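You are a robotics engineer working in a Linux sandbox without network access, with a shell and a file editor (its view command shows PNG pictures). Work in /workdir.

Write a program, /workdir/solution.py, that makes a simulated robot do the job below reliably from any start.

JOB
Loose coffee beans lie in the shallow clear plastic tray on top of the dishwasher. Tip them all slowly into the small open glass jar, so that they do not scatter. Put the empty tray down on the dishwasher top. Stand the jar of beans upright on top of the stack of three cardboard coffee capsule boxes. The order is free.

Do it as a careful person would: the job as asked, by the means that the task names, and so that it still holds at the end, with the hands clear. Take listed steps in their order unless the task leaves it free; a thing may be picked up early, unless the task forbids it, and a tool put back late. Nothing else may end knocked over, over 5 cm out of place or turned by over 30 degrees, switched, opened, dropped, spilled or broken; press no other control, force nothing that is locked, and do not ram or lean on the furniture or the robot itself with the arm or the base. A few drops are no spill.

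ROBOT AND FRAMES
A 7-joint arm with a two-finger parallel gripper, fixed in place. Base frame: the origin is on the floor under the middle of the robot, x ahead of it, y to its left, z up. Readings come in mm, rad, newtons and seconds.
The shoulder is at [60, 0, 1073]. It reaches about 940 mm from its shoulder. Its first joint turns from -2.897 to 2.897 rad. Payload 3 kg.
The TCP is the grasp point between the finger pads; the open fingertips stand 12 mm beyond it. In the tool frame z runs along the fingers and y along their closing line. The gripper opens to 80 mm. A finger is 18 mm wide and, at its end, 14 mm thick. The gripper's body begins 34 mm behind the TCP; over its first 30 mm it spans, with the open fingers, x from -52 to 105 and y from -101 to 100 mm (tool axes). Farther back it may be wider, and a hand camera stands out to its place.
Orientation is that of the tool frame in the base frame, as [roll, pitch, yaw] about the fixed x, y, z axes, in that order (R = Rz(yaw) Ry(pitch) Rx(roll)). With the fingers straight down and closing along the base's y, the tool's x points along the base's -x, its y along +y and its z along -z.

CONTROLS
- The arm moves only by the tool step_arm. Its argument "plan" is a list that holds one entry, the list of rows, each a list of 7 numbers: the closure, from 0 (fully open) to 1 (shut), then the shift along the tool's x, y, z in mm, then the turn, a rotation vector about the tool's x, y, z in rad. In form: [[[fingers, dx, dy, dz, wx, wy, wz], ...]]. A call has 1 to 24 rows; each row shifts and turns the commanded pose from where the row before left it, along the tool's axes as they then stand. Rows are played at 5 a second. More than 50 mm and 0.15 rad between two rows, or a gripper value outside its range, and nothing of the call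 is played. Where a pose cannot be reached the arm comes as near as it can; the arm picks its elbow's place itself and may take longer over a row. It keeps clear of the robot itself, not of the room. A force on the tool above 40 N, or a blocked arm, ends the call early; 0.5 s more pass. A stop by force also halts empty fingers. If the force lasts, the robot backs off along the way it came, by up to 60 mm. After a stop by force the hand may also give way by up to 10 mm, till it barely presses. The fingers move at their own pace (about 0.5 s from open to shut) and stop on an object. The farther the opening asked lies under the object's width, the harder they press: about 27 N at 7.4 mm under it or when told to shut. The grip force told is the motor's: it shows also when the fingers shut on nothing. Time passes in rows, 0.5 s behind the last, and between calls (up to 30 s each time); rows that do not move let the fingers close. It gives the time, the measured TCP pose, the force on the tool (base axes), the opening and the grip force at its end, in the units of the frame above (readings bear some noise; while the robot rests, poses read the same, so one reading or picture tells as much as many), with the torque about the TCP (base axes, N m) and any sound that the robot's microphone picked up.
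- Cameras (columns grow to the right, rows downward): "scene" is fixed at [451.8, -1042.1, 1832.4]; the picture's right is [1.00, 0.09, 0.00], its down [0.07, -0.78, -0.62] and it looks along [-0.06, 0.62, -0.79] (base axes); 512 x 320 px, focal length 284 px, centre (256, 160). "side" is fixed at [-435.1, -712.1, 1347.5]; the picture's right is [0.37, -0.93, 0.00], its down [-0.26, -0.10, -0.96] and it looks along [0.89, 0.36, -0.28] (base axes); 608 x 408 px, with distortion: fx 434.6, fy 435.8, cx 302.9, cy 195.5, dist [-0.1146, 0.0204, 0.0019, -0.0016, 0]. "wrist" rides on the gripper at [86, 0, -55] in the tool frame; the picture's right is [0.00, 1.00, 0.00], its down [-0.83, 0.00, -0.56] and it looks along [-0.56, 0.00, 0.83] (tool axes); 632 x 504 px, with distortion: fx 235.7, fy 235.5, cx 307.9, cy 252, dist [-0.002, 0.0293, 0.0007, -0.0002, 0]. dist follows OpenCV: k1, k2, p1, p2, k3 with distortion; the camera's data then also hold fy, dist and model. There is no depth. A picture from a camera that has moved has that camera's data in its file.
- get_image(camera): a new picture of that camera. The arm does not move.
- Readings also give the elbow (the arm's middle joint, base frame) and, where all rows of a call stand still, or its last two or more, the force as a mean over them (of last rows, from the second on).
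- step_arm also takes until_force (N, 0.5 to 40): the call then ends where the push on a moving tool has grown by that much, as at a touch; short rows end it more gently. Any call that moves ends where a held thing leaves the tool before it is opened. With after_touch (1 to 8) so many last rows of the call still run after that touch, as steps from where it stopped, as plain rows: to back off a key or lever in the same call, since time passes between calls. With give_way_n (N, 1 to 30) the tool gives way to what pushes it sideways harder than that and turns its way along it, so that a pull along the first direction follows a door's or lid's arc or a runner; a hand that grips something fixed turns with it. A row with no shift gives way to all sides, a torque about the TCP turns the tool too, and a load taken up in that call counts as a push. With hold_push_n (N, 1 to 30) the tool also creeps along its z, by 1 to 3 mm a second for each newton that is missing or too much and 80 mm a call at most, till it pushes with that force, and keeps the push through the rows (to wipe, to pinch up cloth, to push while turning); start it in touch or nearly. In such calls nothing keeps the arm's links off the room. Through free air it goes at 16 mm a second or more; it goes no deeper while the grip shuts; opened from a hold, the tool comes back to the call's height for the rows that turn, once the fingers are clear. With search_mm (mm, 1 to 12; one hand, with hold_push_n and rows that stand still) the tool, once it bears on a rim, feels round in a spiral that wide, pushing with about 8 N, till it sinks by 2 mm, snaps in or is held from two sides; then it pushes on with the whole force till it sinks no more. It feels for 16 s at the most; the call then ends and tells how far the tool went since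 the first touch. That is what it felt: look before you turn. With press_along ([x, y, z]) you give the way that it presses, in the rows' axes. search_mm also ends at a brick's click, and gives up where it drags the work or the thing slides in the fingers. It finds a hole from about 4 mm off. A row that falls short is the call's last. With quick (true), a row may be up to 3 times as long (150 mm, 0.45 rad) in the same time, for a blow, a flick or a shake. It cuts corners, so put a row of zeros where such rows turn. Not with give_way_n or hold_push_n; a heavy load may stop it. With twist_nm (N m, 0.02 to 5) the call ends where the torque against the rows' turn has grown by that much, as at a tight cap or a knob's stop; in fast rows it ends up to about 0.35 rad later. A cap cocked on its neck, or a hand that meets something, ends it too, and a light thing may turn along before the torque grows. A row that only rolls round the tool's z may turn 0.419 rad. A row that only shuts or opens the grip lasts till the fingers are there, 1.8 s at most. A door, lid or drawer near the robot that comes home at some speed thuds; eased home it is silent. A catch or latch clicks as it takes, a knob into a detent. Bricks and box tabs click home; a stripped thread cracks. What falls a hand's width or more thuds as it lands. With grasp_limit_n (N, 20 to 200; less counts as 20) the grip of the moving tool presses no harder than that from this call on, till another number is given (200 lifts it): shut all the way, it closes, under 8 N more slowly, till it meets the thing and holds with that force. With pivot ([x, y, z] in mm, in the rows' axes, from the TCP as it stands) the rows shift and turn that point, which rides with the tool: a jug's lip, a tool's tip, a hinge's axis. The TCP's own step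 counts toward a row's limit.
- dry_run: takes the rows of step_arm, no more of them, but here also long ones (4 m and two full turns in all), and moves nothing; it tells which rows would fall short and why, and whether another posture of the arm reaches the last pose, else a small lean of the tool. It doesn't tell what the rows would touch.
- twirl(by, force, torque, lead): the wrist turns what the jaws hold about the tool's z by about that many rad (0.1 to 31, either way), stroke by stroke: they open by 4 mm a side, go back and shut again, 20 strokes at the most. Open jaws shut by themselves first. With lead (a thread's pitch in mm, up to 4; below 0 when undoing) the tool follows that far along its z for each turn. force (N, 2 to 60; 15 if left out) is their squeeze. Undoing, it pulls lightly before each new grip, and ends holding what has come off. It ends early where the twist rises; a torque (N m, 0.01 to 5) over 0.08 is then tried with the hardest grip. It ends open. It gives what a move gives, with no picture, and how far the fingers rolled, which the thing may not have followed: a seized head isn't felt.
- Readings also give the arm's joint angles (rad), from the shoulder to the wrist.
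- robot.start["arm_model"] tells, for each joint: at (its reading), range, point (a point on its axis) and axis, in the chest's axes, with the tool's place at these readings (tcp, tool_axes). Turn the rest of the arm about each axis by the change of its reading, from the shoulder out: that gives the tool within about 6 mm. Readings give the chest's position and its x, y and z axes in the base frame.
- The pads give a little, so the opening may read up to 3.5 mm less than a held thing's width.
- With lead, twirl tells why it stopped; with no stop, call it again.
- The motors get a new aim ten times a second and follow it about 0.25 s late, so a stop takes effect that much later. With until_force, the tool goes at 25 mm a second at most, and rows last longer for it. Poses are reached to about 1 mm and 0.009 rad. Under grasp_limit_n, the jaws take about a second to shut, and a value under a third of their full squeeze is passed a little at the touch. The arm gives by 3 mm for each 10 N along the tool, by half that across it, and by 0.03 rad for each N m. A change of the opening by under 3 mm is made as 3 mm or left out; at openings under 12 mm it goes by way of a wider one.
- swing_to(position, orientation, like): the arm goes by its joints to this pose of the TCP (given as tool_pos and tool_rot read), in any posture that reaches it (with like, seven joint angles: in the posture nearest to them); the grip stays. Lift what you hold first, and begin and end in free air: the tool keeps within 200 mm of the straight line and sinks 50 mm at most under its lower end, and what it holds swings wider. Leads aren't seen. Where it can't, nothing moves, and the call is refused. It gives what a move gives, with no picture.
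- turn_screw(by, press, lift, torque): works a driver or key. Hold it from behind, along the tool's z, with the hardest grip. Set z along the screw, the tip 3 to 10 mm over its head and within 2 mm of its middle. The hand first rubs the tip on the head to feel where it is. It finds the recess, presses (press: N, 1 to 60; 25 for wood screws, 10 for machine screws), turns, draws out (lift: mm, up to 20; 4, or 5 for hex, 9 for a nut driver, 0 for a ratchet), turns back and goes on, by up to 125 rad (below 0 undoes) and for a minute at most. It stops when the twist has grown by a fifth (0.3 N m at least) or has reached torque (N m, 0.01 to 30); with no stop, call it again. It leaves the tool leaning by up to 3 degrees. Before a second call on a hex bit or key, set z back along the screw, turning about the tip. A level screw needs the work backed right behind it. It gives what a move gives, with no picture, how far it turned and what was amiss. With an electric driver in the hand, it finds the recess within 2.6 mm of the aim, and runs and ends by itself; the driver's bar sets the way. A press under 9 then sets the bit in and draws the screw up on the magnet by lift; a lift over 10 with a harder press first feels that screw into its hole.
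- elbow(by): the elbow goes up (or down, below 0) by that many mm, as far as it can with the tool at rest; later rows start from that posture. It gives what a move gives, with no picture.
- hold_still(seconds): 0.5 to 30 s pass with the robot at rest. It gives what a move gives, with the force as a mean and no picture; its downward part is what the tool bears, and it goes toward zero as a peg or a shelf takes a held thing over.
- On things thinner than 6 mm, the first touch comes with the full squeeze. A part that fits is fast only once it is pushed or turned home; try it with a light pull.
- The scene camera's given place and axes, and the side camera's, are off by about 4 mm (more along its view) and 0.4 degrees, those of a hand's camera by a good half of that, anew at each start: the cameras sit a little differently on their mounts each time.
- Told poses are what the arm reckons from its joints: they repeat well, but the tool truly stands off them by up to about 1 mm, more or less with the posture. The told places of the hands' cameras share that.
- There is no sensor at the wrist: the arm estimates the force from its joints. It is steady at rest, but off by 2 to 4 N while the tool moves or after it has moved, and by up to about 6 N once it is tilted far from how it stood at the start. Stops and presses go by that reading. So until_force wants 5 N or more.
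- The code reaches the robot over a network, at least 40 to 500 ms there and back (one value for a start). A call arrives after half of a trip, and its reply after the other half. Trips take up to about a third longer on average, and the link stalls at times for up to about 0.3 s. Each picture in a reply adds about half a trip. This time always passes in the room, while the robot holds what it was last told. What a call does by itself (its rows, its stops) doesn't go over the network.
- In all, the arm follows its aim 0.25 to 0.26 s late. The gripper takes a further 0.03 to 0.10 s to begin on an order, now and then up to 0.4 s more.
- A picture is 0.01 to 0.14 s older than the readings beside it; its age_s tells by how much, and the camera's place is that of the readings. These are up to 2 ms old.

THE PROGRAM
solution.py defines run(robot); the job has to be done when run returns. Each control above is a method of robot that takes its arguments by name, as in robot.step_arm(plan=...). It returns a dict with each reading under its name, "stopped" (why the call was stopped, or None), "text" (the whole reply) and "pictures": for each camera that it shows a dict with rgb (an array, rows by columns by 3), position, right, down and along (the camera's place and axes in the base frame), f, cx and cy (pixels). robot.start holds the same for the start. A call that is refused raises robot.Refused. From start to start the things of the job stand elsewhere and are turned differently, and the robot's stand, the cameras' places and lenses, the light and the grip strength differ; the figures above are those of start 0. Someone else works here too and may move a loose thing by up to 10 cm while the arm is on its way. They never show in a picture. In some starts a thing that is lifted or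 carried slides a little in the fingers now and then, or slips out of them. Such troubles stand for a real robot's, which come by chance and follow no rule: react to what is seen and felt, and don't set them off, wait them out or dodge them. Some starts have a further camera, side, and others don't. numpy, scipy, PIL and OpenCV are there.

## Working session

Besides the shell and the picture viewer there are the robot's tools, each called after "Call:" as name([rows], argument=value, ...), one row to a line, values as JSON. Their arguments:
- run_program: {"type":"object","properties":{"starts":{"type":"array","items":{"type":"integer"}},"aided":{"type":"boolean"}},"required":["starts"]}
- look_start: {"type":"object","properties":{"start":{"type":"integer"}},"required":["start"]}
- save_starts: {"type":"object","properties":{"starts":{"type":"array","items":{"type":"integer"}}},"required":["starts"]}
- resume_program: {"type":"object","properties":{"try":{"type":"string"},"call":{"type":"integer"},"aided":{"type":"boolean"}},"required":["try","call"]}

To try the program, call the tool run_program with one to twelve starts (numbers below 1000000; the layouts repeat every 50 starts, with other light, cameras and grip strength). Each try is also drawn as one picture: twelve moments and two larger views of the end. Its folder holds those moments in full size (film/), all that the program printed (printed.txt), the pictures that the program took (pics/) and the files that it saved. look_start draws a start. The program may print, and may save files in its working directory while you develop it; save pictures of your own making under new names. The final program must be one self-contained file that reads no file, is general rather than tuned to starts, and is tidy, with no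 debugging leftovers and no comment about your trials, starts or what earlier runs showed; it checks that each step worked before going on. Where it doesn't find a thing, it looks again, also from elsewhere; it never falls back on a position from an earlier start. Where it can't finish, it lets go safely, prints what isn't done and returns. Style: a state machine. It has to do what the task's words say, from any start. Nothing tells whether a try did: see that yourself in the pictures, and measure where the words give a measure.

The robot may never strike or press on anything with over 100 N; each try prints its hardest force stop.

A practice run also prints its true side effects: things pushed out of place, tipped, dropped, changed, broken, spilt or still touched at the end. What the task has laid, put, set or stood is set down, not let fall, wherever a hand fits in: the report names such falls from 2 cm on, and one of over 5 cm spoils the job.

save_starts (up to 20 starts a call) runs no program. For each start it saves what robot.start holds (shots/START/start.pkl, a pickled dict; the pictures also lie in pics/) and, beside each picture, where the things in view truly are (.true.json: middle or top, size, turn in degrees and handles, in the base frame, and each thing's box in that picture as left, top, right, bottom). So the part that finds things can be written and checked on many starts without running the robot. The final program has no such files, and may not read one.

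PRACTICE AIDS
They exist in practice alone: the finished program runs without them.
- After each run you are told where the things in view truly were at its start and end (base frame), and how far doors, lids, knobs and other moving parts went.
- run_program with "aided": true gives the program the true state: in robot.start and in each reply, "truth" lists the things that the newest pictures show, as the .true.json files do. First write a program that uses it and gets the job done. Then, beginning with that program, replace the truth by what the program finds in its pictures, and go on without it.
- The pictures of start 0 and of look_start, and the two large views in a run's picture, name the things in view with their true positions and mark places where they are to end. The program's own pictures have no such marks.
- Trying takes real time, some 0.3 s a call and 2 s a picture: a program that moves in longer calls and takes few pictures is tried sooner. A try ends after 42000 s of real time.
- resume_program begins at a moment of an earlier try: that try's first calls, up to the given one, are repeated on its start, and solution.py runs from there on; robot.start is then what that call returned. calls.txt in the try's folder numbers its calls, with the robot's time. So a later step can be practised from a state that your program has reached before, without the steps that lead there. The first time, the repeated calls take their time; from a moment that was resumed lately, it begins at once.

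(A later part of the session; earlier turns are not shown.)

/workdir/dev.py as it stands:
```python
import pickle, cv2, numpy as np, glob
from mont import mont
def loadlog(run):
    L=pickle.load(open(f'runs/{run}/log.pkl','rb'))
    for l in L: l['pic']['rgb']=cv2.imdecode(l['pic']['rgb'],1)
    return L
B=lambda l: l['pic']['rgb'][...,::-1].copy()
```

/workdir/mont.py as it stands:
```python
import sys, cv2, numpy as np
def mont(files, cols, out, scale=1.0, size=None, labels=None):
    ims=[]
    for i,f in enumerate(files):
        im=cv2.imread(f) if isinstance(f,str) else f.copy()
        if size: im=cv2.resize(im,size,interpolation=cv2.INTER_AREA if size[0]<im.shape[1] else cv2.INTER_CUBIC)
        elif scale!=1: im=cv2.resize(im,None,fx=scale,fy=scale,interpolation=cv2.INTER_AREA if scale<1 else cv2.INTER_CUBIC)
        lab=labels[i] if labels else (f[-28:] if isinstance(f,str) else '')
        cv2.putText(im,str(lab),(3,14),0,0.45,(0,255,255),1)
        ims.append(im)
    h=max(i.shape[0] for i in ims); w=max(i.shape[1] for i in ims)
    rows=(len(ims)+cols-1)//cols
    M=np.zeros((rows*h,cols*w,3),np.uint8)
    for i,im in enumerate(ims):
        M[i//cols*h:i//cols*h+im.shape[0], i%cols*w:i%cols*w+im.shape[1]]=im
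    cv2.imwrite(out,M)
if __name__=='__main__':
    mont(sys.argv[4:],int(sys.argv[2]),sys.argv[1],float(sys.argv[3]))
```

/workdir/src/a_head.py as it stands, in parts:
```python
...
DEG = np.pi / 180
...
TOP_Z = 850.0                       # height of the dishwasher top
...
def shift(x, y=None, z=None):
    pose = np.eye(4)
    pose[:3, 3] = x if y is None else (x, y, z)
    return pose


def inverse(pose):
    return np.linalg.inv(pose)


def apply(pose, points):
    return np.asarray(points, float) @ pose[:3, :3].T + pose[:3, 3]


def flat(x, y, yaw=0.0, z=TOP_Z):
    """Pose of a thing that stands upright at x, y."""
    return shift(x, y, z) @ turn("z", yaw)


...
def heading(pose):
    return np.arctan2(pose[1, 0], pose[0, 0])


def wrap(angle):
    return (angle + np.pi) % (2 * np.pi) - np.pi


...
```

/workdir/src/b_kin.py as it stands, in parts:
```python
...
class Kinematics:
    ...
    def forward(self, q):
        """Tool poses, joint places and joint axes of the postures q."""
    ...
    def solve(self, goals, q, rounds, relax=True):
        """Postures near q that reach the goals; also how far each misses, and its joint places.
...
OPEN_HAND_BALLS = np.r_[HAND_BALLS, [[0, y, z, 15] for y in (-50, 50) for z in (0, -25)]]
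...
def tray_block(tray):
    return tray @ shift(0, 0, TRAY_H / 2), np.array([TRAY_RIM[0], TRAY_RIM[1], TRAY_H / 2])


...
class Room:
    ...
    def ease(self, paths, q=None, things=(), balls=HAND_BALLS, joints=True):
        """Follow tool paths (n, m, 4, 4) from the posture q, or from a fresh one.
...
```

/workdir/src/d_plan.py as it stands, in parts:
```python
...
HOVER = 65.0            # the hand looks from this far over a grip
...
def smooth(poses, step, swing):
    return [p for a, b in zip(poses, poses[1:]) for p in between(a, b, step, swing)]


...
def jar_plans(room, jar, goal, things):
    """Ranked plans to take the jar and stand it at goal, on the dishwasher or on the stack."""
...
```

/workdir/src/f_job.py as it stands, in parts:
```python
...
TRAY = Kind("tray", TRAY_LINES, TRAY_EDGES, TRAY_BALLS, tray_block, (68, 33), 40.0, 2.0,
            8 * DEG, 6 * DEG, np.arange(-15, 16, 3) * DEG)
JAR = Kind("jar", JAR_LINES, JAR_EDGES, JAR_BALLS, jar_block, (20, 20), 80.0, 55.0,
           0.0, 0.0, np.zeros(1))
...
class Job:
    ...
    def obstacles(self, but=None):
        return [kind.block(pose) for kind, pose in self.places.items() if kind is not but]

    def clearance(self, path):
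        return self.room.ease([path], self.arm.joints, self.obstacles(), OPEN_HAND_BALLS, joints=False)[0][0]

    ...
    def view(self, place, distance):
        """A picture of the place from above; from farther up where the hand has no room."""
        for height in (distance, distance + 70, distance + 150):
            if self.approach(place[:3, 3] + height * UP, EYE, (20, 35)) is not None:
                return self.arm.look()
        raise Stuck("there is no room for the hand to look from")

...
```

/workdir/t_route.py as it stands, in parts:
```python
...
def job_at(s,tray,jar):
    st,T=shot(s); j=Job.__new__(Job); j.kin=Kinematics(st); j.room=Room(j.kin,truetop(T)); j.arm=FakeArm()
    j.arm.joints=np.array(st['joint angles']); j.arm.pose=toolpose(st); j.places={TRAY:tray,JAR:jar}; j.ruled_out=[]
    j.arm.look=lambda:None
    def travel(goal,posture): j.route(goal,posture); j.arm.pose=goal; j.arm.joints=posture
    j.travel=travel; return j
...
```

```bash
cd /workdir && cat src/e_see.py; cat lib.py; cat t_plan.py
```

```text
# ---------------------------------------------------------------- pictures

def sample(image, pixels):
    return cv2.remap(image, pixels.astype(np.float32), None, cv2.INTER_LINEAR, borderValue=(np.nan,) * 4)


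class Picture:
    """A camera's picture that can be read at points of the room. Hidden points read as NaN."""

    def __init__(self, data, offset=(0, 0, 0)):
        self.pose = shift(np.add(data["position"], offset))
        self.pose[:3, :3] = np.array([data["right"], data["down"], data["along"]]).T
        self.focus = np.array([data["f"], data.get("fy", data["f"])])
        self.centre = np.array([data["cx"], data["cy"]]) - 0.5
        self.distortion = data.get("dist", np.zeros(5))
        self.colour = np.log(cv2.GaussianBlur(data["rgb"].astype(np.float32), (0, 0), 0.7) + 8)
        self.light = self.colour.mean(axis=2)
        self.warmth = self.colour[..., 0] - self.colour[..., 2]
        down, right = np.gradient(self.light - cv2.GaussianBlur(self.light, (0, 0), 3.0))
        tensor = np.dstack([down * down - right * right, -2 * right * down, right * right + down * down])
        tensor = cv2.GaussianBlur(tensor, (0, 0), 0.6)
        level = tensor[..., 2] + cv2.GaussianBlur(tensor[..., 2], (0, 0), 3.0) + 0.0025 ** 2
        self.grain = 2 * tensor[..., :2] / level[..., None]     # edges as cosine and sine of twice their slope

    def project(self, points):
        local = apply(inverse(self.pose), points)
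        depth = np.maximum(local[..., 2], 1e-3)
        x, y = np.clip(local[..., 0] / depth, -3, 3), np.clip(local[..., 1] / depth, -3, 3)
        k1, k2, p1, p2, k3 = self.distortion
        r2 = x * x + y * y
        near = np.minimum(r2, 2.5)
        gain = 1 + near * (k1 + near * (k2 + near * k3))
        pixels = np.stack([x * gain + 2 * p1 * x * y + p2 * (r2 + 2 * x * x),
                           y * gain + p1 * (r2 + 2 * y * y) + 2 * p2 * x * y], axis=-1)
        return np.where(local[..., 2:] > 1, pixels * self.focus + self.centre, -1e3)

    def read(self, points, image="light"):
        """An image of this picture, or one of its own by name, at an array (n, m, 3) of points."""
        image = getattr(self, image) if isinstance(image, str) else image
        return sample(image, self.project(points))

    def hide(self, pose, low, high):
        """Blank out what a box, given by two corners in the frame pose, covers."""
        steps = [np.linspace(a, b, 5) for a, b in zip(low, high)]
        points = apply(pose, np.stack(np.meshgrid(*steps), axis=-1).reshape(-1, 3))
        pixels = self.project(points[apply(inverse(self.pose), points)[:, 2] > 5])
        if len(pixels):
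            mask = np.zeros(self.light.shape, np.uint8)
            cv2.fillConvexPoly(mask, cv2.convexHull(np.round(pixels).astype(np.int32)), 1)
            for image in (self.light, self.warmth, self.colour, self.grain):
                image[mask > 0] = np.nan

    def hide_hand(self, tool, gap):
        self.hide(tool, (-30, -100, -60), (21, 100, -34))
        for side in (1, -1):
            for z, deep, inner, outer in ((-7, 13, -1, 15.5), (-18, -7, 8, 22), (-29, -18, 11, 27), (-36, -27, 5, 28)):
                self.hide(tool, (-11, side * (gap / 2 + inner), z), (11, side * (gap / 2 + outer), deep))


class Contour:
    """A curve on a thing, and how it shows.

    rate takes the brightness on the curve, inside and outside of it, and before and behind along it.
    With facing 1 or -1 it shows only on the side toward the camera, or only on the far side.
    """

    def __init__(self, curve, width, rate, weight=1.0, facing=0, image="light"):
        self.points, self.normals = curve
        self.width, self.rate, self.weight, self.facing, self.image = width, rate, weight, facing, image
        self.share = weight / 2 if facing else weight

    def stencil(self, normals):
        across, along = self.width * normals, self.width * np.cross(UP, normals)
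        return 0 * across, -across, across, -along, along

    def shows(self, picture, points, normals):
        return self.facing * ((picture.pose[:3, 3] - points) * normals).sum(axis=-1) >= 0

    def ratings(self, picture, poses):
        """How well each point shows (up to 1), with the thing at each of the poses."""
        turns = poses[:, :3, :3].transpose(0, 2, 1)
        points = self.points @ turns + poses[:, None, :3, 3]
        rating = self.rate(*(picture.read(points + step @ turns, self.image) for step in self.stencil(self.normals)))
        return rating * self.shows(picture, points, self.normals @ turns)


class Edge:
    """A level curve on a thing that shows from close by as a sharp edge or line, bright or dark."""

    def __init__(self, curve, weight, facing=0):
        self.points, self.normals = curve
        self.weight, self.facing = weight, facing

    def course(self, eyes):
        """For each place of the camera in the thing's frame: the points, the way the edge runs, and what shows."""
        shows = self.facing * ((eyes[:, None] - self.points) * self.normals).sum(axis=-1) >= 0
        return self.points, np.cross(UP, self.normals), shows

    def ratings(self, picture, poses):
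        """How well the picture's grain follows the edge at each point, with the thing at each of the poses."""
        turns, places = poses[:, :3, :3].transpose(0, 2, 1), poses[:, None, :3, 3]
        points, ways, shows = self.course(((picture.pose[:3, 3] - places) @ poses[:, :3, :3])[:, 0])
        points = points @ turns + places
        pixels = picture.project(points)
        x, y = np.moveaxis(picture.project(points + ways @ turns) - pixels, -1, 0)
        grain = sample(picture.grain, pixels)
        rating = (grain[..., 0] * (x * x - y * y) + grain[..., 1] * 2 * x * y) / (x * x + y * y + 1e-9)
        return np.where(shows, rating, np.nan)


class Flanks(Edge):
    """The two sides of an upright cylinder or cone between two heights, wherever the camera stands."""

    def __init__(self, radii, heights, weight):
        self.heights = np.tile(np.arange(*heights, 2.0), 2)
        self.radii = np.interp(self.heights, heights, radii)
        self.taper, self.weight = np.diff(radii) / np.diff(heights), weight

    def course(self, eyes):
        distance = np.hypot(eyes[:, :1], eyes[:, 1:2])
        sides = np.repeat([1, -1], len(self.heights) // 2)
        angles = np.arctan2(eyes[:, 1:2], eyes[:, :1]) + sides * np.arccos(np.minimum(self.radii / distance, 1))
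        out = np.stack([np.cos(angles), np.sin(angles), 0 * angles], axis=-1)
        return out * self.radii[:, None] + UP * self.heights[:, None], UP + self.taper * out, distance > self.radii


class Mouth(Edge):
    """A rim that shows on its near side, and all round from above it."""

    def __init__(self, curve, weight):
        super().__init__(curve, weight, facing=1)

    def course(self, eyes):
        points, ways, shows = super().course(eyes)
        return points, ways, shows | (eyes[:, 2:] > points[:, 2])


class Laid:
    """An edge of the jar, for poses of the fallen jar's frame."""

    def __init__(self, edge):
        self.edge, self.weight = edge, edge.weight

    def ratings(self, picture, poses):
        return self.edge.ratings(picture, poses @ LYING)


def segment(a, b, normal, spacing):
    n = max(2, int(np.linalg.norm(np.subtract(b, a)) / spacing))
    return np.linspace(a, b, n), np.tile(normal, (n, 1)).astype(float)


def joined(*curves):
    return tuple(np.concatenate(parts) for parts in zip(*curves))


def thinned(curve):
    """An outline with few points left on its long sides, since these say nothing of where its ends are."""
    points, normals = curve
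    keep = (np.abs(normals[:, 0]) > 0.01) | (np.arange(len(points)) % 4 == 0)
    return points[keep], normals[keep]


def brighter_inside(middle, inner, outer, before, behind):
    return np.tanh((inner - outer) / 0.6)


def bright_line(middle, inner, outer, before, behind):
    return np.tanh((before + middle + behind - 1.5 * (inner + outer)) / 3 / 0.025)


def dark_line(middle, inner, outer, before, behind):
    return np.tanh((1.5 * (inner + outer) - before - middle - behind) / 3 / 0.03)


def any_edge(middle, inner, outer, before, behind):
    return np.tanh((np.abs(inner - outer) - np.abs(before - behind)) / 0.1)


def darker_inside(middle, inner, outer, before, behind):
    return np.tanh((outer - inner) / 0.08)


def match(pictures, contours, poses):
    """The mean rating of the contours for each of the poses; what is hidden counts as nothing."""
    total = sum(c.weight * np.nan_to_num(c.ratings(p, poses)).mean(axis=1) for c in contours for p in pictures)
    return total / len(pictures) / sum(c.share for c in contours)


def agreement(picture, edges, poses, least=0.3):
    """The mean rating of those parts of the edges that show, for each of the poses."""
    ratings = [(edge.weight, edge.ratings(picture, poses)) for edge in edges]
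    total = sum(weight * np.nan_to_num(rating).mean(axis=1) for weight, rating in ratings)
    shown = sum(weight * np.isfinite(rating).mean(axis=1) for weight, rating in ratings)
    return total / np.maximum(shown, least * sum(edge.weight for edge in edges))


def nudged(pose, steps):
    """The pose moved along and turned about its own axes by each row (x, y, z, wx, wy, wz) of steps."""
    moves = np.tile(np.eye(4), (len(steps), 1, 1))
    moves[:, :3, 3], moves[:, :3, :3] = steps[:, :3], Rotation.from_rotvec(steps[:, 3:]).as_matrix()
    return pose @ moves


def climb(score, pose, reach, first=9, rounds=5):
    """The best-scoring pose within reach (x, y, z, wx, wy, wz) of pose, and its score."""
    reach, count = np.array(reach, float), first
    for _ in range(rounds):
        axes = [np.linspace(-r, r, count) if r else [0.0] for r in reach]
        poses = nudged(pose, np.stack(np.meshgrid(*axes), axis=-1).reshape(-1, 6))
        scores = np.concatenate([score(part) for part in np.array_split(poses, 1 + len(poses) // 2000)])
        pose, reach, count = poses[np.argmax(scores)], reach * 2 / (count - 1), 5
    return pose, scores.max()


class Chart:
    """A level grid of points over a patch (depth from, to, left from, to) of the frame."""

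    def __init__(self, frame, patch, cell):
        self.frame, self.cell = frame, cell
        u, v = np.meshgrid(np.arange(*patch[:2], cell), np.arange(*patch[2:], cell), indexing="ij")
        self.local = np.stack([u, v, 0 * u], axis=-1)

    def points(self, z):
        return apply(self.frame, self.local + [0, 0, z])

    def gather(self, layers, offsets):
        """For each cell, the sum over the layers of the value that lies at the layer's offset from it."""
        cells = np.round(offsets[:, :2] / self.cell).astype(int)
        rows, columns = self.local.shape[:2]
        total = np.zeros((rows, columns), np.float32)
        for layer, (i, j) in zip(layers, cells):
            total[max(0, -i):rows - max(0, i), max(0, -j):columns - max(0, j)] += (
                layer[max(0, i):rows + min(0, i), max(0, j):columns + min(0, j)])
        return total

    def scores(self, pictures, contours, yaws):
        """How well level contours show with their thing at each cell, for each of the yaws."""
        normals = np.array([turn("z", k * 15 * DEG)[:3, 0] for k in range(24)])
        scores = np.zeros((len(yaws), *self.local.shape[:2]), np.float32)
        for contour in contours:
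            points = self.points(contour.points[0, 2])
            layers = np.zeros((24, *points.shape[:2]), np.float32)
            for picture in pictures:
                plane = picture.read(points, contour.image)
                for layer, normal in zip(layers, normals):
                    rating = contour.rate(*(self.moved(plane, step) for step in contour.stencil(normal)))
                    layer += np.nan_to_num(rating) * contour.shows(picture, points, self.frame[:3, :3] @ normal)
            for score, yaw in zip(scores, yaws):
                ways = (np.arctan2(contour.normals[:, 1], contour.normals[:, 0]) + yaw) / (15 * DEG)
                facing = [layers[k] for k in np.round(ways).astype(int) % 24]
                score += self.gather(facing, apply(turn("z", yaw), contour.points)) * contour.weight / len(facing)
        return scores / len(pictures) / sum(c.share for c in contours)

    def moved(self, plane, step):
        move = np.float32([[1, 0, -step[1] / self.cell], [0, 1, -step[0] / self.cell]])
        return cv2.warpAffine(plane, move, plane.shape[::-1], borderValue=np.nan)

    def peaks(self, scores, yaws, count, apart_by):
        """Poses at the highest scores (yaws, rows, columns) that lie apart from each other."""
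        best, which = scores.max(axis=0), scores.argmax(axis=0)
        poses = []
        for _ in range(count):
            cell = np.unravel_index(np.argmax(best), best.shape)
            poses.append(self.frame @ shift(self.local[cell]) @ turn("z", yaws[which[cell]]))
            best[np.linalg.norm(self.local - self.local[cell], axis=-1) < apart_by] = -np.inf
        return poses


# ---------------------------------------------------------------- finding things

# Where the dark pads meet the white fingers of the open hand, in the tool frame.
PAD_EDGES = [Contour(joined(segment((8.7, side * 50.0, 11), (8.7, side * 50.0, -5), (0, -side, 0), 1.2),
                            segment((7.5, side * 48.8, -6.2), (-7.5, side * 48.8, -6.2), (0, -side, 0), 1.2)),
                     0.7, brighter_inside) for side in (1, -1)]
TOP_EDGES = [Contour(joined(segment((-3, -295, 0), (-3, 295, 0), (-1, 0, 0), 10),
                            segment((5, 300, 0), (400, 300, 0), (0, 1, 0), 10),
                            segment((5, -300, 0), (260, -300, 0), (0, -1, 0), 10)), width, brighter_inside)
             for width in (9.0, 3.0)]


def camera_offset(data, tool):
    """How far the hand camera truly sits from its told place (tool axes), judged by the open fingers."""
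    picture = Picture(data)
    seen, score = climb(lambda poses: match([picture], PAD_EDGES, poses), tool, (8, 8, 8, 0, 0, 0), first=21)
    return apply(inverse(seen), tool[:3, 3]) if score > 0.5 else np.zeros(3)


def tints(picture):
    """Images of how green, how like cardboard, how white and how black each pixel is."""
    red, green, blue = picture.colour.transpose(2, 0, 1)
    light = picture.light - np.nanmedian(picture.light)
    warm = red - blue - np.nanmedian((red - blue)[light > 0.3])
    return dict(green=np.clip(np.minimum(green - red - 0.12, 2 * (green - blue)) / 0.15, 0, 1),
                card=np.clip((warm - 0.25) / 0.2, 0, 1),
                white=np.clip(light / 0.4, 0, 1) * np.clip((0.25 - warm) / 0.1, 0, 1),
                black=np.clip((-0.4 - light) / 0.4, 0, 1))


# Spots that show a tint from most sides: (tint, weight, height, depths, lefts) in the frame of the dishwasher top.
LANDMARKS = [
    ("green", 3.0, 60, (390, 430, 470), (0,)),
    ("green", 3.0, 160, (390, 430, 470), (0,)),
    ("green", 2.0, 20, (260, 300, 340), (-30, 30)),
    ("card", 1.0, 90, (490, 550), (200, 245)),
    ("card", 1.0, 220, (490, 550), (200, 245)),
    ("black", 0.7, 230, (345, 385), (-215, -175)),
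    ("white", 3.0, 0, (40, 120, 200), (-260, -130, 0, 130, 260)),
    ("white", -1.5, 0, (40, 120, 200), (-360, 360)),
]


def find_top(pictures):
    """The frame of the dishwasher top, from the tints of what stands on it, then from its edges."""
    chart = Chart(shift(0, 0, TOP_Z), (-1400, 1400, -1400, 1400), 20.0)
    images = [tints(picture) for picture in pictures]
    layers, offsets = [], []
    for tint, weight, z, depths, lefts in LANDMARKS:
        layer = sum(np.nan_to_num(p.read(chart.points(z), i[tint])) for p, i in zip(pictures, images))
        spots = [(u, v, 0) for u in depths for v in lefts]
        layers += [layer * weight / len(spots) / len(pictures)] * len(spots)
        offsets += spots
    yaws = np.arange(0, 360, 4) * DEG
    scores = np.array([chart.gather(layers, apply(turn("z", yaw), offsets)) for yaw in yaws])
    return chart.peaks(scores, yaws, 1, 0)[0], scores.max()


def fit_top(pictures, top):
    top, _ = climb(lambda poses: match(pictures, TOP_EDGES[:1], poses), top, (70, 70, 0, 0, 0, 12 * DEG), 17, 2)
    return climb(lambda poses: match(pictures, TOP_EDGES[1:], poses), top, (10, 10, 0, 0, 0, 1.5 * DEG), 9, 3)


TRAY_LINES = [Contour(outline((77.5, 42.0, 21.5), TRAY_H - 0.5), 4.5, bright_line, 1.0),
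              Contour(outline(TRAY_FLOOR, 2.0), 4.0, bright_line, 0.6)]
JAR_LINES = [Contour(circle(27.0, JAR_H), 2.6, dark_line, 1.0, facing=-1),
             Contour(circle(23.7, JAR_H), 2.6, bright_line, 0.4, facing=-1),
             Contour(circle(29.0, JAR_H), 2.5, darker_inside, 0.4, facing=-1),
             Contour(circle(25.5, 0.0), 3.5, darker_inside, 0.4, facing=-1),
             Contour(circle(28.0, 61.5), 3.5, dark_line, 1.0, facing=1),
             Contour(circle(30.0, 57.0), 3.0, darker_inside, 0.8, facing=1),
             Contour(circle(29.3, 0.0), 2.6, dark_line, 0.4, facing=1)]
TRAY_EDGES = [Edge(thinned(outline(shape, z, 3.0)), weight)
              for shape, z, weight in (((80.7, 45.2, 24.7), 60.3, 1.0), ((76.2, 40.7, 20.2), 55.5, 1.0),
                                       ((76.3, 40.8, 20.3), 60.5, 0.4), ((68.0, 32.5, 18.0), 1.5, 0.7))]
JAR_EDGES = [Edge(circle(26.0, 70.6), 1.0), Edge(circle(30.0, 60.0), 0.8, facing=1),
             Edge(circle(27.0, 61.3), 0.4, facing=-1), Edge(circle(29.4, 2.0), 0.8, facing=1),
             Flanks((JAR_R, JAR_R), (6, 58), 0.6)]
FALLEN_LINES = [Contour(outline((JAR_H / 2, JAR_R, 8.0), JAR_R), 5.0, darker_inside)]
FALLEN_EDGES = [Laid(edge) for edge in (
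    Edge(circle(28.0, 1.0), 1.0, facing=1), Edge(circle(26.0, 4.0), 1.0, facing=-1), Mouth(circle(26.0, 71.0), 1.0),
    Flanks((29.5, 29.5), (2, 10), 1.0), Flanks((27.5, 27.5), (6, 56), 1.5), Flanks((29.5, 26.0), (62, 70), 1.5))]
BOX_TOP = outline((BOX_DEPTH / 2, BOX_WIDTH / 2, 1.0), 0.0)
BOX_LINES = [Contour(BOX_TOP, 4.0, brighter_inside, 2.0, image="warmth"), Contour(BOX_TOP, 2.0, any_edge)]


def locate(pictures, contours, chart, yaws, count=3):
    """The best places for an upright thing on the chart: [(score, pose)], best first."""
    found = []
    for pose in chart.peaks(chart.scores(pictures, contours, yaws), yaws, count, 25):
        reach = (4, 4, 0, 0, 0, 4 * DEG if len(yaws) > 1 else 0)
        pose, score = climb(lambda poses: match(pictures, contours, poses), pose, reach, 5, 4)
        found.append((score, pose))
    return sorted(found, key=lambda pair: -pair[0])


def refit(picture, edges, pose, reach, spin=0.0, least=0.3):
    """An upright thing's pose within reach (mm) and spin (rad) of where it was taken to be, and its score."""
    return climb(lambda poses: agreement(picture, edges, poses, least), pose, (reach, reach, 0, 0, 0, spin),
                 first=int(reach) + 3 if spin else 2 * int(reach) + 1, rounds=4)


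def fit_held(picture, kind, tool, grip):
    """The pose of a thing in the fingers, and its score. It may have crept, sagged, or slid down and swung."""
    pivot = tool @ turn("y", np.arctan2(-grip[0, 2], grip[0, 0]))
    thing = inverse(pivot) @ tool @ inverse(grip)

    def score(pivots):
        return agreement(picture, kind.edges, pivots @ thing)

    def settle(pose):
        pose, _ = climb(score, pose, (1, 1, 0, kind.sag, 0, 0), 9 if kind.sag else 3, 2)
        pose, _ = climb(score, pose, (3, 1, 2, 0, 0, 0), 5, 2)
        return climb(score, pose, (0.5, 0.5, 0.5, kind.sag / 6, 0, 0), 3, 1)

    down = -pivot[2, :3] * [1, 0, 1]
    down /= max(np.linalg.norm(down), 0.3)
    slides = nudged(pivot, np.array([[*(drop * down + aside * np.cross(down, (0, 1, 0))), 0, swing, 0]
                                     for drop in np.arange(0, 42, 1.2) for aside in np.arange(-4.5, 5, 1.5)
                                     for swing in kind.swings if drop > 8 or abs(swing) > 5 * DEG]))
    kept, slid = settle(pivot), settle(slides[np.argmax(score(slides))])
    pose, rating = slid if slid[1] > kept[1] + 0.1 else kept
    return pose @ thing, rating


def beans_on(picture, pose, half_length, half_width, sizes=(0, np.inf)):
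    """Places (n, 3) of beans, or of heaps of them, on a level patch about the pose. sizes limits their area."""
    chart = Chart(pose, (-half_length - 12, half_length + 12, -half_width - 12, half_width + 12), 0.8)
    points = chart.points(3.0)
    plane = picture.read(points)
    seen = ndimage.binary_erosion(np.isfinite(plane), iterations=5, border_value=1)
    ground = cv2.medianBlur((np.nan_to_num(plane, nan=np.nanmedian(plane)) * 40).astype(np.uint8), 35) / 40
    dark = ndimage.binary_opening((ground - plane > 0.36) & seen, np.ones((4, 4)))
    dark &= (np.abs(chart.local[..., :2]) < (half_length, half_width)).all(axis=-1)
    _, _, stats, centres = cv2.connectedComponentsWithStats(dark.astype(np.uint8))
    area = stats[1:, cv2.CC_STAT_AREA] * chart.cell ** 2
    columns, rows = np.round(centres[1:][(sizes[0] < area) & (area < sizes[1])]).astype(int).T
    return points[rows, columns]


def stray_beans(pictures, room, things):
    """Places of beans that show in two of the pictures, on the open top or on the counter beside it."""
    sightings = [beans_on(picture, room.spot(230, 78), 227, 357, (18, 400)) for picture in pictures]
    beans = []
    for bean in np.concatenate(sightings):
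        seen = sum((np.linalg.norm(others - bean, axis=1) < 4).any() for others in sightings)
        free = block_gap(np.array([[[*bean, 0]]]), [*room.appliances, stack_block(room.stack), *things])[0] > 3
        depth, left, _ = apply(inverse(room.top), bean)
        plain = left < TOP_WIDTH / 2 - 6 or (left > TOP_WIDTH / 2 + 14 and depth > 35)
        if seen > 1 and free and plain and all(np.linalg.norm(bean - other) > 5 for other in beans):
            beans.append(bean)
    return beans
import pickle,glob,json,time
for f in ('a_head','b_kin','e_see','c_arm','d_plan','f_job'):
    exec(compile(open(f'/workdir/src/{f}.py').read(),f,'exec'))
from dev import loadlog,B
from mont import mont
def toolpose(r):
    p=shift(r['tool_pos']); p[:3,:3]=Rotation.from_euler('xyz',r['tool_rot']).as_matrix(); return p
def shot(s):
    st=pickle.load(open(f'shots/{s}/start.pkl','rb')); T={}
    for f in glob.glob(f'shots/{s}/pics/*.true.json'):
        j=json.load(open(f)); 
        for t in (j if isinstance(j,list) else j['things']):
            if 'size' in t: T[t['name']]=t
    return st,T
def truetop(T):
    D=T['dishwasher top']; return flat(*D['top'][:2],(D['yaw']+90)*DEG)@shift(-120,0,0)
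SHOTS=sorted(int(d.split('/')[1]) for d in glob.glob('shots/*/start.pkl'))
def draw(im,pic,P,col=(0,0,255),k=1):
    for u,v in pic.project(P).reshape(-1,2):
        if abs(u)<2000 and abs(v)<2000: cv2.circle(im,(int(round((u+.5)*k-.5)),int(round((v+.5)*k-.5))),1,col,-1)
def logs(pattern):
    for d in sorted(glob.glob(f'runs/{pattern}')):
        try: L=loadlog(d[5:])
        except FileNotFoundError: continue
        w=[l for l in L if l['cam']=='wrist'][0]; off=camera_offset(w['pic'],toolpose(w['reply']))
        for l in L:
            l['run']=d[5:]; l['off']=off; l['tool']=toolpose(l['reply'])
        yield d[5:],L
def picof(l,hide=True):
    if l['cam']!='wrist': return Picture(l['pic'])
    p=Picture(l['pic'],l['tool'][:3,:3]@l['off'])
    if hide: p.hide_hand(l['tool'],l['reply']['finger_gap'])
    return p
def truejar(T): c=T['yoghurt jar']['centre']; return flat(c[0],c[1],0,c[2]-35)
def truetray(T): c=T['food box']['centre']; return flat(c[0],c[1],T['food box']['yaw']*DEG,c[2]-30)
def plot(curves,xs,lo,hi,w=600,h=400,title=''):
    im=np.full((h,w,3),30,np.uint8); X=lambda x:int((x-xs[0])/(xs[-1]-xs[0])*(w-1)); Y=lambda y:int((hi-y)/(hi-lo)*(h-1))
    for x in np.arange(np.ceil(xs[0]),xs[-1]+.1,2): cv2.line(im,(X(x),0),(X(x),h),(60,60,60)); cv2.putText(im,'%g'%x,(X(x),h-4),0,.35,(200,200,200))
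    cv2.line(im,(0,Y(0)),(w,Y(0)),(120,120,120)); rng=np.random.default_rng(1)
    for c in curves: cv2.polylines(im,[np.array([(X(x),Y(y)) for x,y in zip(xs,np.nan_to_num(c))],np.int32)],False,tuple(int(v) for v in rng.integers(90,255,3)),1,cv2.LINE_AA)
    cv2.putText(im,title+' range %g..%g'%(lo,hi),(5,30),0,.5,(255,255,255)); return im
np.set_printoptions(suppress=True,precision=2,linewidth=160)
from lib import *
import sys
for s in range(int(sys.argv[1]),50,2):
    st,T=shot(s); room=Room(Kinematics(st),truetop(T)); tray,jar=truetray(T),truejar(T); t0=time.process_time()
    d=lambda P: 'none' if not P else '%.2f/%.2f s%d w%d h%d'%(P[0]['margin'],P[0]['worth'],P[0]['side'],wrap(P[0]['way']-heading(room.top))/DEG,P[0]['carry'][3][2,3]-850)
    P=pour_plans(room,jar,tray); out=f'{s} jar{apply(inverse(room.top),jar[:3,3])[:2].round()} '+d(P)
    if not P or P[0]['margin']<0.75:
        R=[(pour_plans(room,sp,tray),sp) for sp in pouring_spots(room,tray)]; R=[r for r in R if r[0]]
        if R:
            best,sp=max(R,key=lambda r:r[0][0]['worth']); J=jar_plans(room,jar,sp,[tray_block(tray)])
            out+=f' -> {apply(inverse(room.top),sp[:3,3])[:2].round()} '+d(best)+(' move %.2f'%J[0]['margin'] if J else ' NOMOVE'); P=best; jar=sp
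        else: out+=' NOSPOT'
    if P:
        p=P[0]; q=room.ease([np.concatenate([p['carry']])@p['grip']],p['posture'])[1][0,-1]
        Rr=tray_rests(room,p['carry'][-1],p['grip'],jar,q)
        if Rr:
            rest=Rr[0]['carry'][-1]; out+=f" rest{apply(inverse(room.top),rest[:3,3])[:2].round()} {Rr[0]['margin']:.2f} h{Rr[0]['carry'][3][2,3]-850:.0f}"
            J=jar_plans(room,jar,room.stack@shift(-12,0,0),[tray_block(rest)])
            out+=f" stack {J[0]['margin']:.2f} p{np.arccos(-J[0]['grip'][2,2])/DEG:.0f} c{J[0]['cost']:.2f}" if J else ' NOSTACK'
        else: out+=' NOREST'
    print(out,'%.0fs'%(time.process_time()-t0),flush=True)
```

```bash
cd /workdir && time python3 t_route.py; cat runs/029_start241/printed.txt | head; tail -30 runs/029_start241/calls.txt
```

```text
jar [61. 11.  0.] tray [131. 181.   0.]
45
0.63 -0.30 pitch 18 goal margin 1.08 STUCK [-2.32  0.48  1.19  2.22 -0.5   0.53 -3.44] from [-0.96  0.48 -0.    1.52 -0.22  1.41 -0.64]
0.63 -0.30 pitch 18 goal margin 1.08 STUCK [-2.32  0.48  1.19  2.22 -0.5   0.53 -3.44] from [-0.96  0.48 -0.    1.52 -0.22  1.41 -0.64]
0.63 -0.30 pitch 18 goal margin 1.08 STUCK [-2.32  0.48  1.19  2.22 -0.5   0.53 -3.44] from [-0.96  0.48 -0.    1.52 -0.22  1.41 -0.64]
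0.63 -0.30 pitch 18 goal margin 1.08 STUCK [-2.32  0.48  1.19  2.22 -0.5   0.53 -3.44] from [-0.96  0.48 -0.    1.52 -0.22  1.41 -0.64]
0.64 -0.53 pitch 25 goal margin 1.13 STUCK [-2.45  0.63  1.29  2.26 -0.73  0.44 -3.31] from [-0.96  0.48 -0.    1.52 -0.22  1.41 -0.64]
0.64 -0.53 pitch 25 goal margin 1.13 STUCK [-2.45  0.63  1.29  2.26 -0.73  0.44 -3.31] from [-0.96  0.48 -0.    1.52 -0.22  1.41 -0.64]
stack_jar: there is no clear way for the hand
stack_jar: there is no clear way for the hand
stack_jar: there is no clear way for the hand
stack_jar: there is no clear way for the hand
stack_jar: there is no clear way for the hand
stack_jar: there is no clear way for the hand
stack_jar: there is no clear way for the hand
stack_jar: there is no clear way for the hand
stack_jar: there is no clear way for the hand
stack_jar: there is no clear way for the hand
107 217.8 s step_arm
108 218.0 s get_image
109 223.9 s step_arm
110 224.1 s get_image
111 227.9 s step_arm
112 228.2 s get_image
113 234.1 s step_arm
114 234.3 s get_image
115 238.1 s step_arm
116 238.3 s get_image
117 244.1 s step_arm
118 244.3 s get_image
119 248.1 s step_arm
120 248.3 s get_image
121 253.9 s step_arm
122 254.1 s get_image
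123 257.9 s step_arm
124 258.1 s get_image
125 263.9 s step_arm
126 264.2 s get_image
127 267.9 s step_arm
128 268.1 s get_image
129 274.1 s step_arm
130 274.3 s get_image
131 278.1 s step_arm
132 278.3 s get_image
133 284.1 s step_arm
134 284.3 s get_image
135 288.1 s step_arm
136 288.3 s get_image
real	0m7.486s
user	0m7.550s
sys	0m0.088s
```

```bash
cd /workdir && cat > t_r2.py <<'E'
from t_route import *
j=job_at(41,flat(396,-359,61*DEG),flat(326,-529))
room=j.room; print('top',room.top[:3,3],heading(room.top)/DEG,'shoulder in top',apply(inverse(room.top),j.kin.shoulder))
j.view(j.places[TRAY],240); j.view(j.places[JAR],240)
for things,name in (([tray_block(j.places[TRAY])],'with tray'),([],'no tray')):
    P=jar_plans(room,j.places[JAR],room.stack@shift(-18,0,0),things); print(name,len(P))
    for p in P[:3]:
        print('  %.2f %.2f pitch %.0f yaw %.0f -> %.0f'%(p['margin'],p['worth'],np.arccos(-p['grip'][2,2])/DEG,wrap(heading(p['start'])-heading(room.top))/DEG,wrap(heading(p['carry'][-1])-heading(room.top))/DEG),np.round(p['posture'],2), apply(inverse(room.top),p['carry'][6][:3,3]))
P=jar_plans(room,j.places[JAR],room.stack@shift(-18,0,0),[tray_block(j.places[TRAY])])
p=P[0]; goal=shift(0,0,HOVER)@p['start']@p['grip']; posture=p['posture']; arm=j.arm
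for height in (0,180,260,350,430):
    first, last = (shift(0, 0, max(0, TOP_Z + height - x[2, 3])) @ x for x in (arm.pose, goal))
    a = j.kin.solve(first[None], arm.joints[None], 20, relax=False)[0][0]
    b = j.kin.solve(last[None], posture[None], 20)[0][0]
    postures = np.linspace(a, b, int(np.abs(b - a).max() / 0.12) + 2)
    poses = j.kin.forward(postures)[0]
    path=smooth([arm.pose, *poses, goal], 40, 0.13)
    print(height,j.clearance(path),np.round(b,2))
    print('   ',np.round([room.ease([[x]],q,j.obstacles(),OPEN_HAND_BALLS,joints=False)[0][0] for x,q in zip(poses,postures)],1))
E
python3 t_r2.py; grep -n "" runs/029_start241/calls.txt | sed -n 60,80p
```

```text
top [ 265. -540.  850.] 0.0 shoulder in top [-205.1  539.9  223. ]
with tray 45
  0.63 -0.30 pitch 18 yaw -30 -> -30 [-2.32  0.48  1.19  2.22 -0.5   0.53 -3.44] [61. 11. 22.]
  0.63 -0.30 pitch 18 yaw -30 -> -30 [-2.32  0.48  1.19  2.22 -0.5   0.53 -3.44] [61. 11. 22.]
  0.63 -0.30 pitch 18 yaw -30 -> -30 [-2.32  0.48  1.19  2.22 -0.5   0.53 -3.44] [61. 11. 22.]
no tray 174
  0.65 0.02 pitch 18 yaw -45 -> -45 [-1.72  0.21  0.61  2.27 -0.02  0.41 -3.49] [230. 185.  22.]
  0.65 0.02 pitch 18 yaw -45 -> -45 [-1.72  0.21  0.61  2.27 -0.02  0.41 -3.49] [230. 185.  22.]
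  0.65 0.02 pitch 18 yaw -45 -> -45 [-1.72  0.21  0.61  2.27 -0.02  0.41 -3.49] [230. 185.  22.]
0 -0.4380915419377141 [-2.4   0.62  1.29  2.2  -0.73  0.61 -3.29]
    [ 1.7  1.9  2.   1.5  1.1  0.7  0.3  0.  -0.3 -0.4 -0.2  0.1  0.1  0.1  0.1  0.1  0.1  0.1 -0.  -0.1  0.   0.2  0.6  1.1]
180 -76.05978374019892 [-2.56  0.78  1.56  2.13 -0.84  0.87 -3.21]
    [ 1.7  2.2  2.1  1.9  1.3  0.9  0.4  0.  -0.3 -0.5 -0.3 -0.2 -0.1 -0.  -0.  -0.  -0.1  0.2  0.6  1.2  2.   2.9  3. ]
260 -86.66204860361061 [-2.56  1.    1.78  2.01 -0.97  1.19 -3.12]
    [2.3 2.4 2.8 2.6 2.3 1.8 1.1 0.7 0.6 0.6 0.3 0.1 0.1 0.2 0.5 0.9 1.5 2.3 3.  3.  3.  3. ]
350 -90.45670321478106 [-2.49  1.03  1.93  1.83 -0.95  1.42 -3.12]
    [3.  3.  3.  3.  2.7 2.5 2.3 2.2 2.  1.9 1.7 1.5 1.5 1.6 1.8 2.2 2.8 3.  3.  3.  3. ]
430 -91.49516888990473 [-2.43  0.93  1.98  1.62 -0.86  1.55 -3.18]
    [3.  3.  2.9 2.6 2.9 2.9 3.  3.  3.  3.  3.  3.  3.  3.  3.  3.  3.  3.  3.  3. ]
60:60 112.4 s get_image
61:61 115.5 s step_arm
62:62 115.8 s get_image
63:63 122.1 s step_arm
64:64 122.3 s get_image
65:65 124.0 s dry_run
66:66 126.0 s step_arm
67:67 126.2 s get_image
68:68 128.9 s step_arm
69:69 129.2 s get_image
70:70 132.7 s step_arm
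71:71 132.9 s get_image
72:72 135.2 s step_arm
73:73 137.0 s step_arm
74:74 137.2 s get_image
75:75 140.0 s step_arm
76:76 141.0 s step_arm
77:77 142.2 s swing_to
78:78 143.9 s swing_to
79:79 144.9 s step_arm
80:80 145.1 s get_image
```

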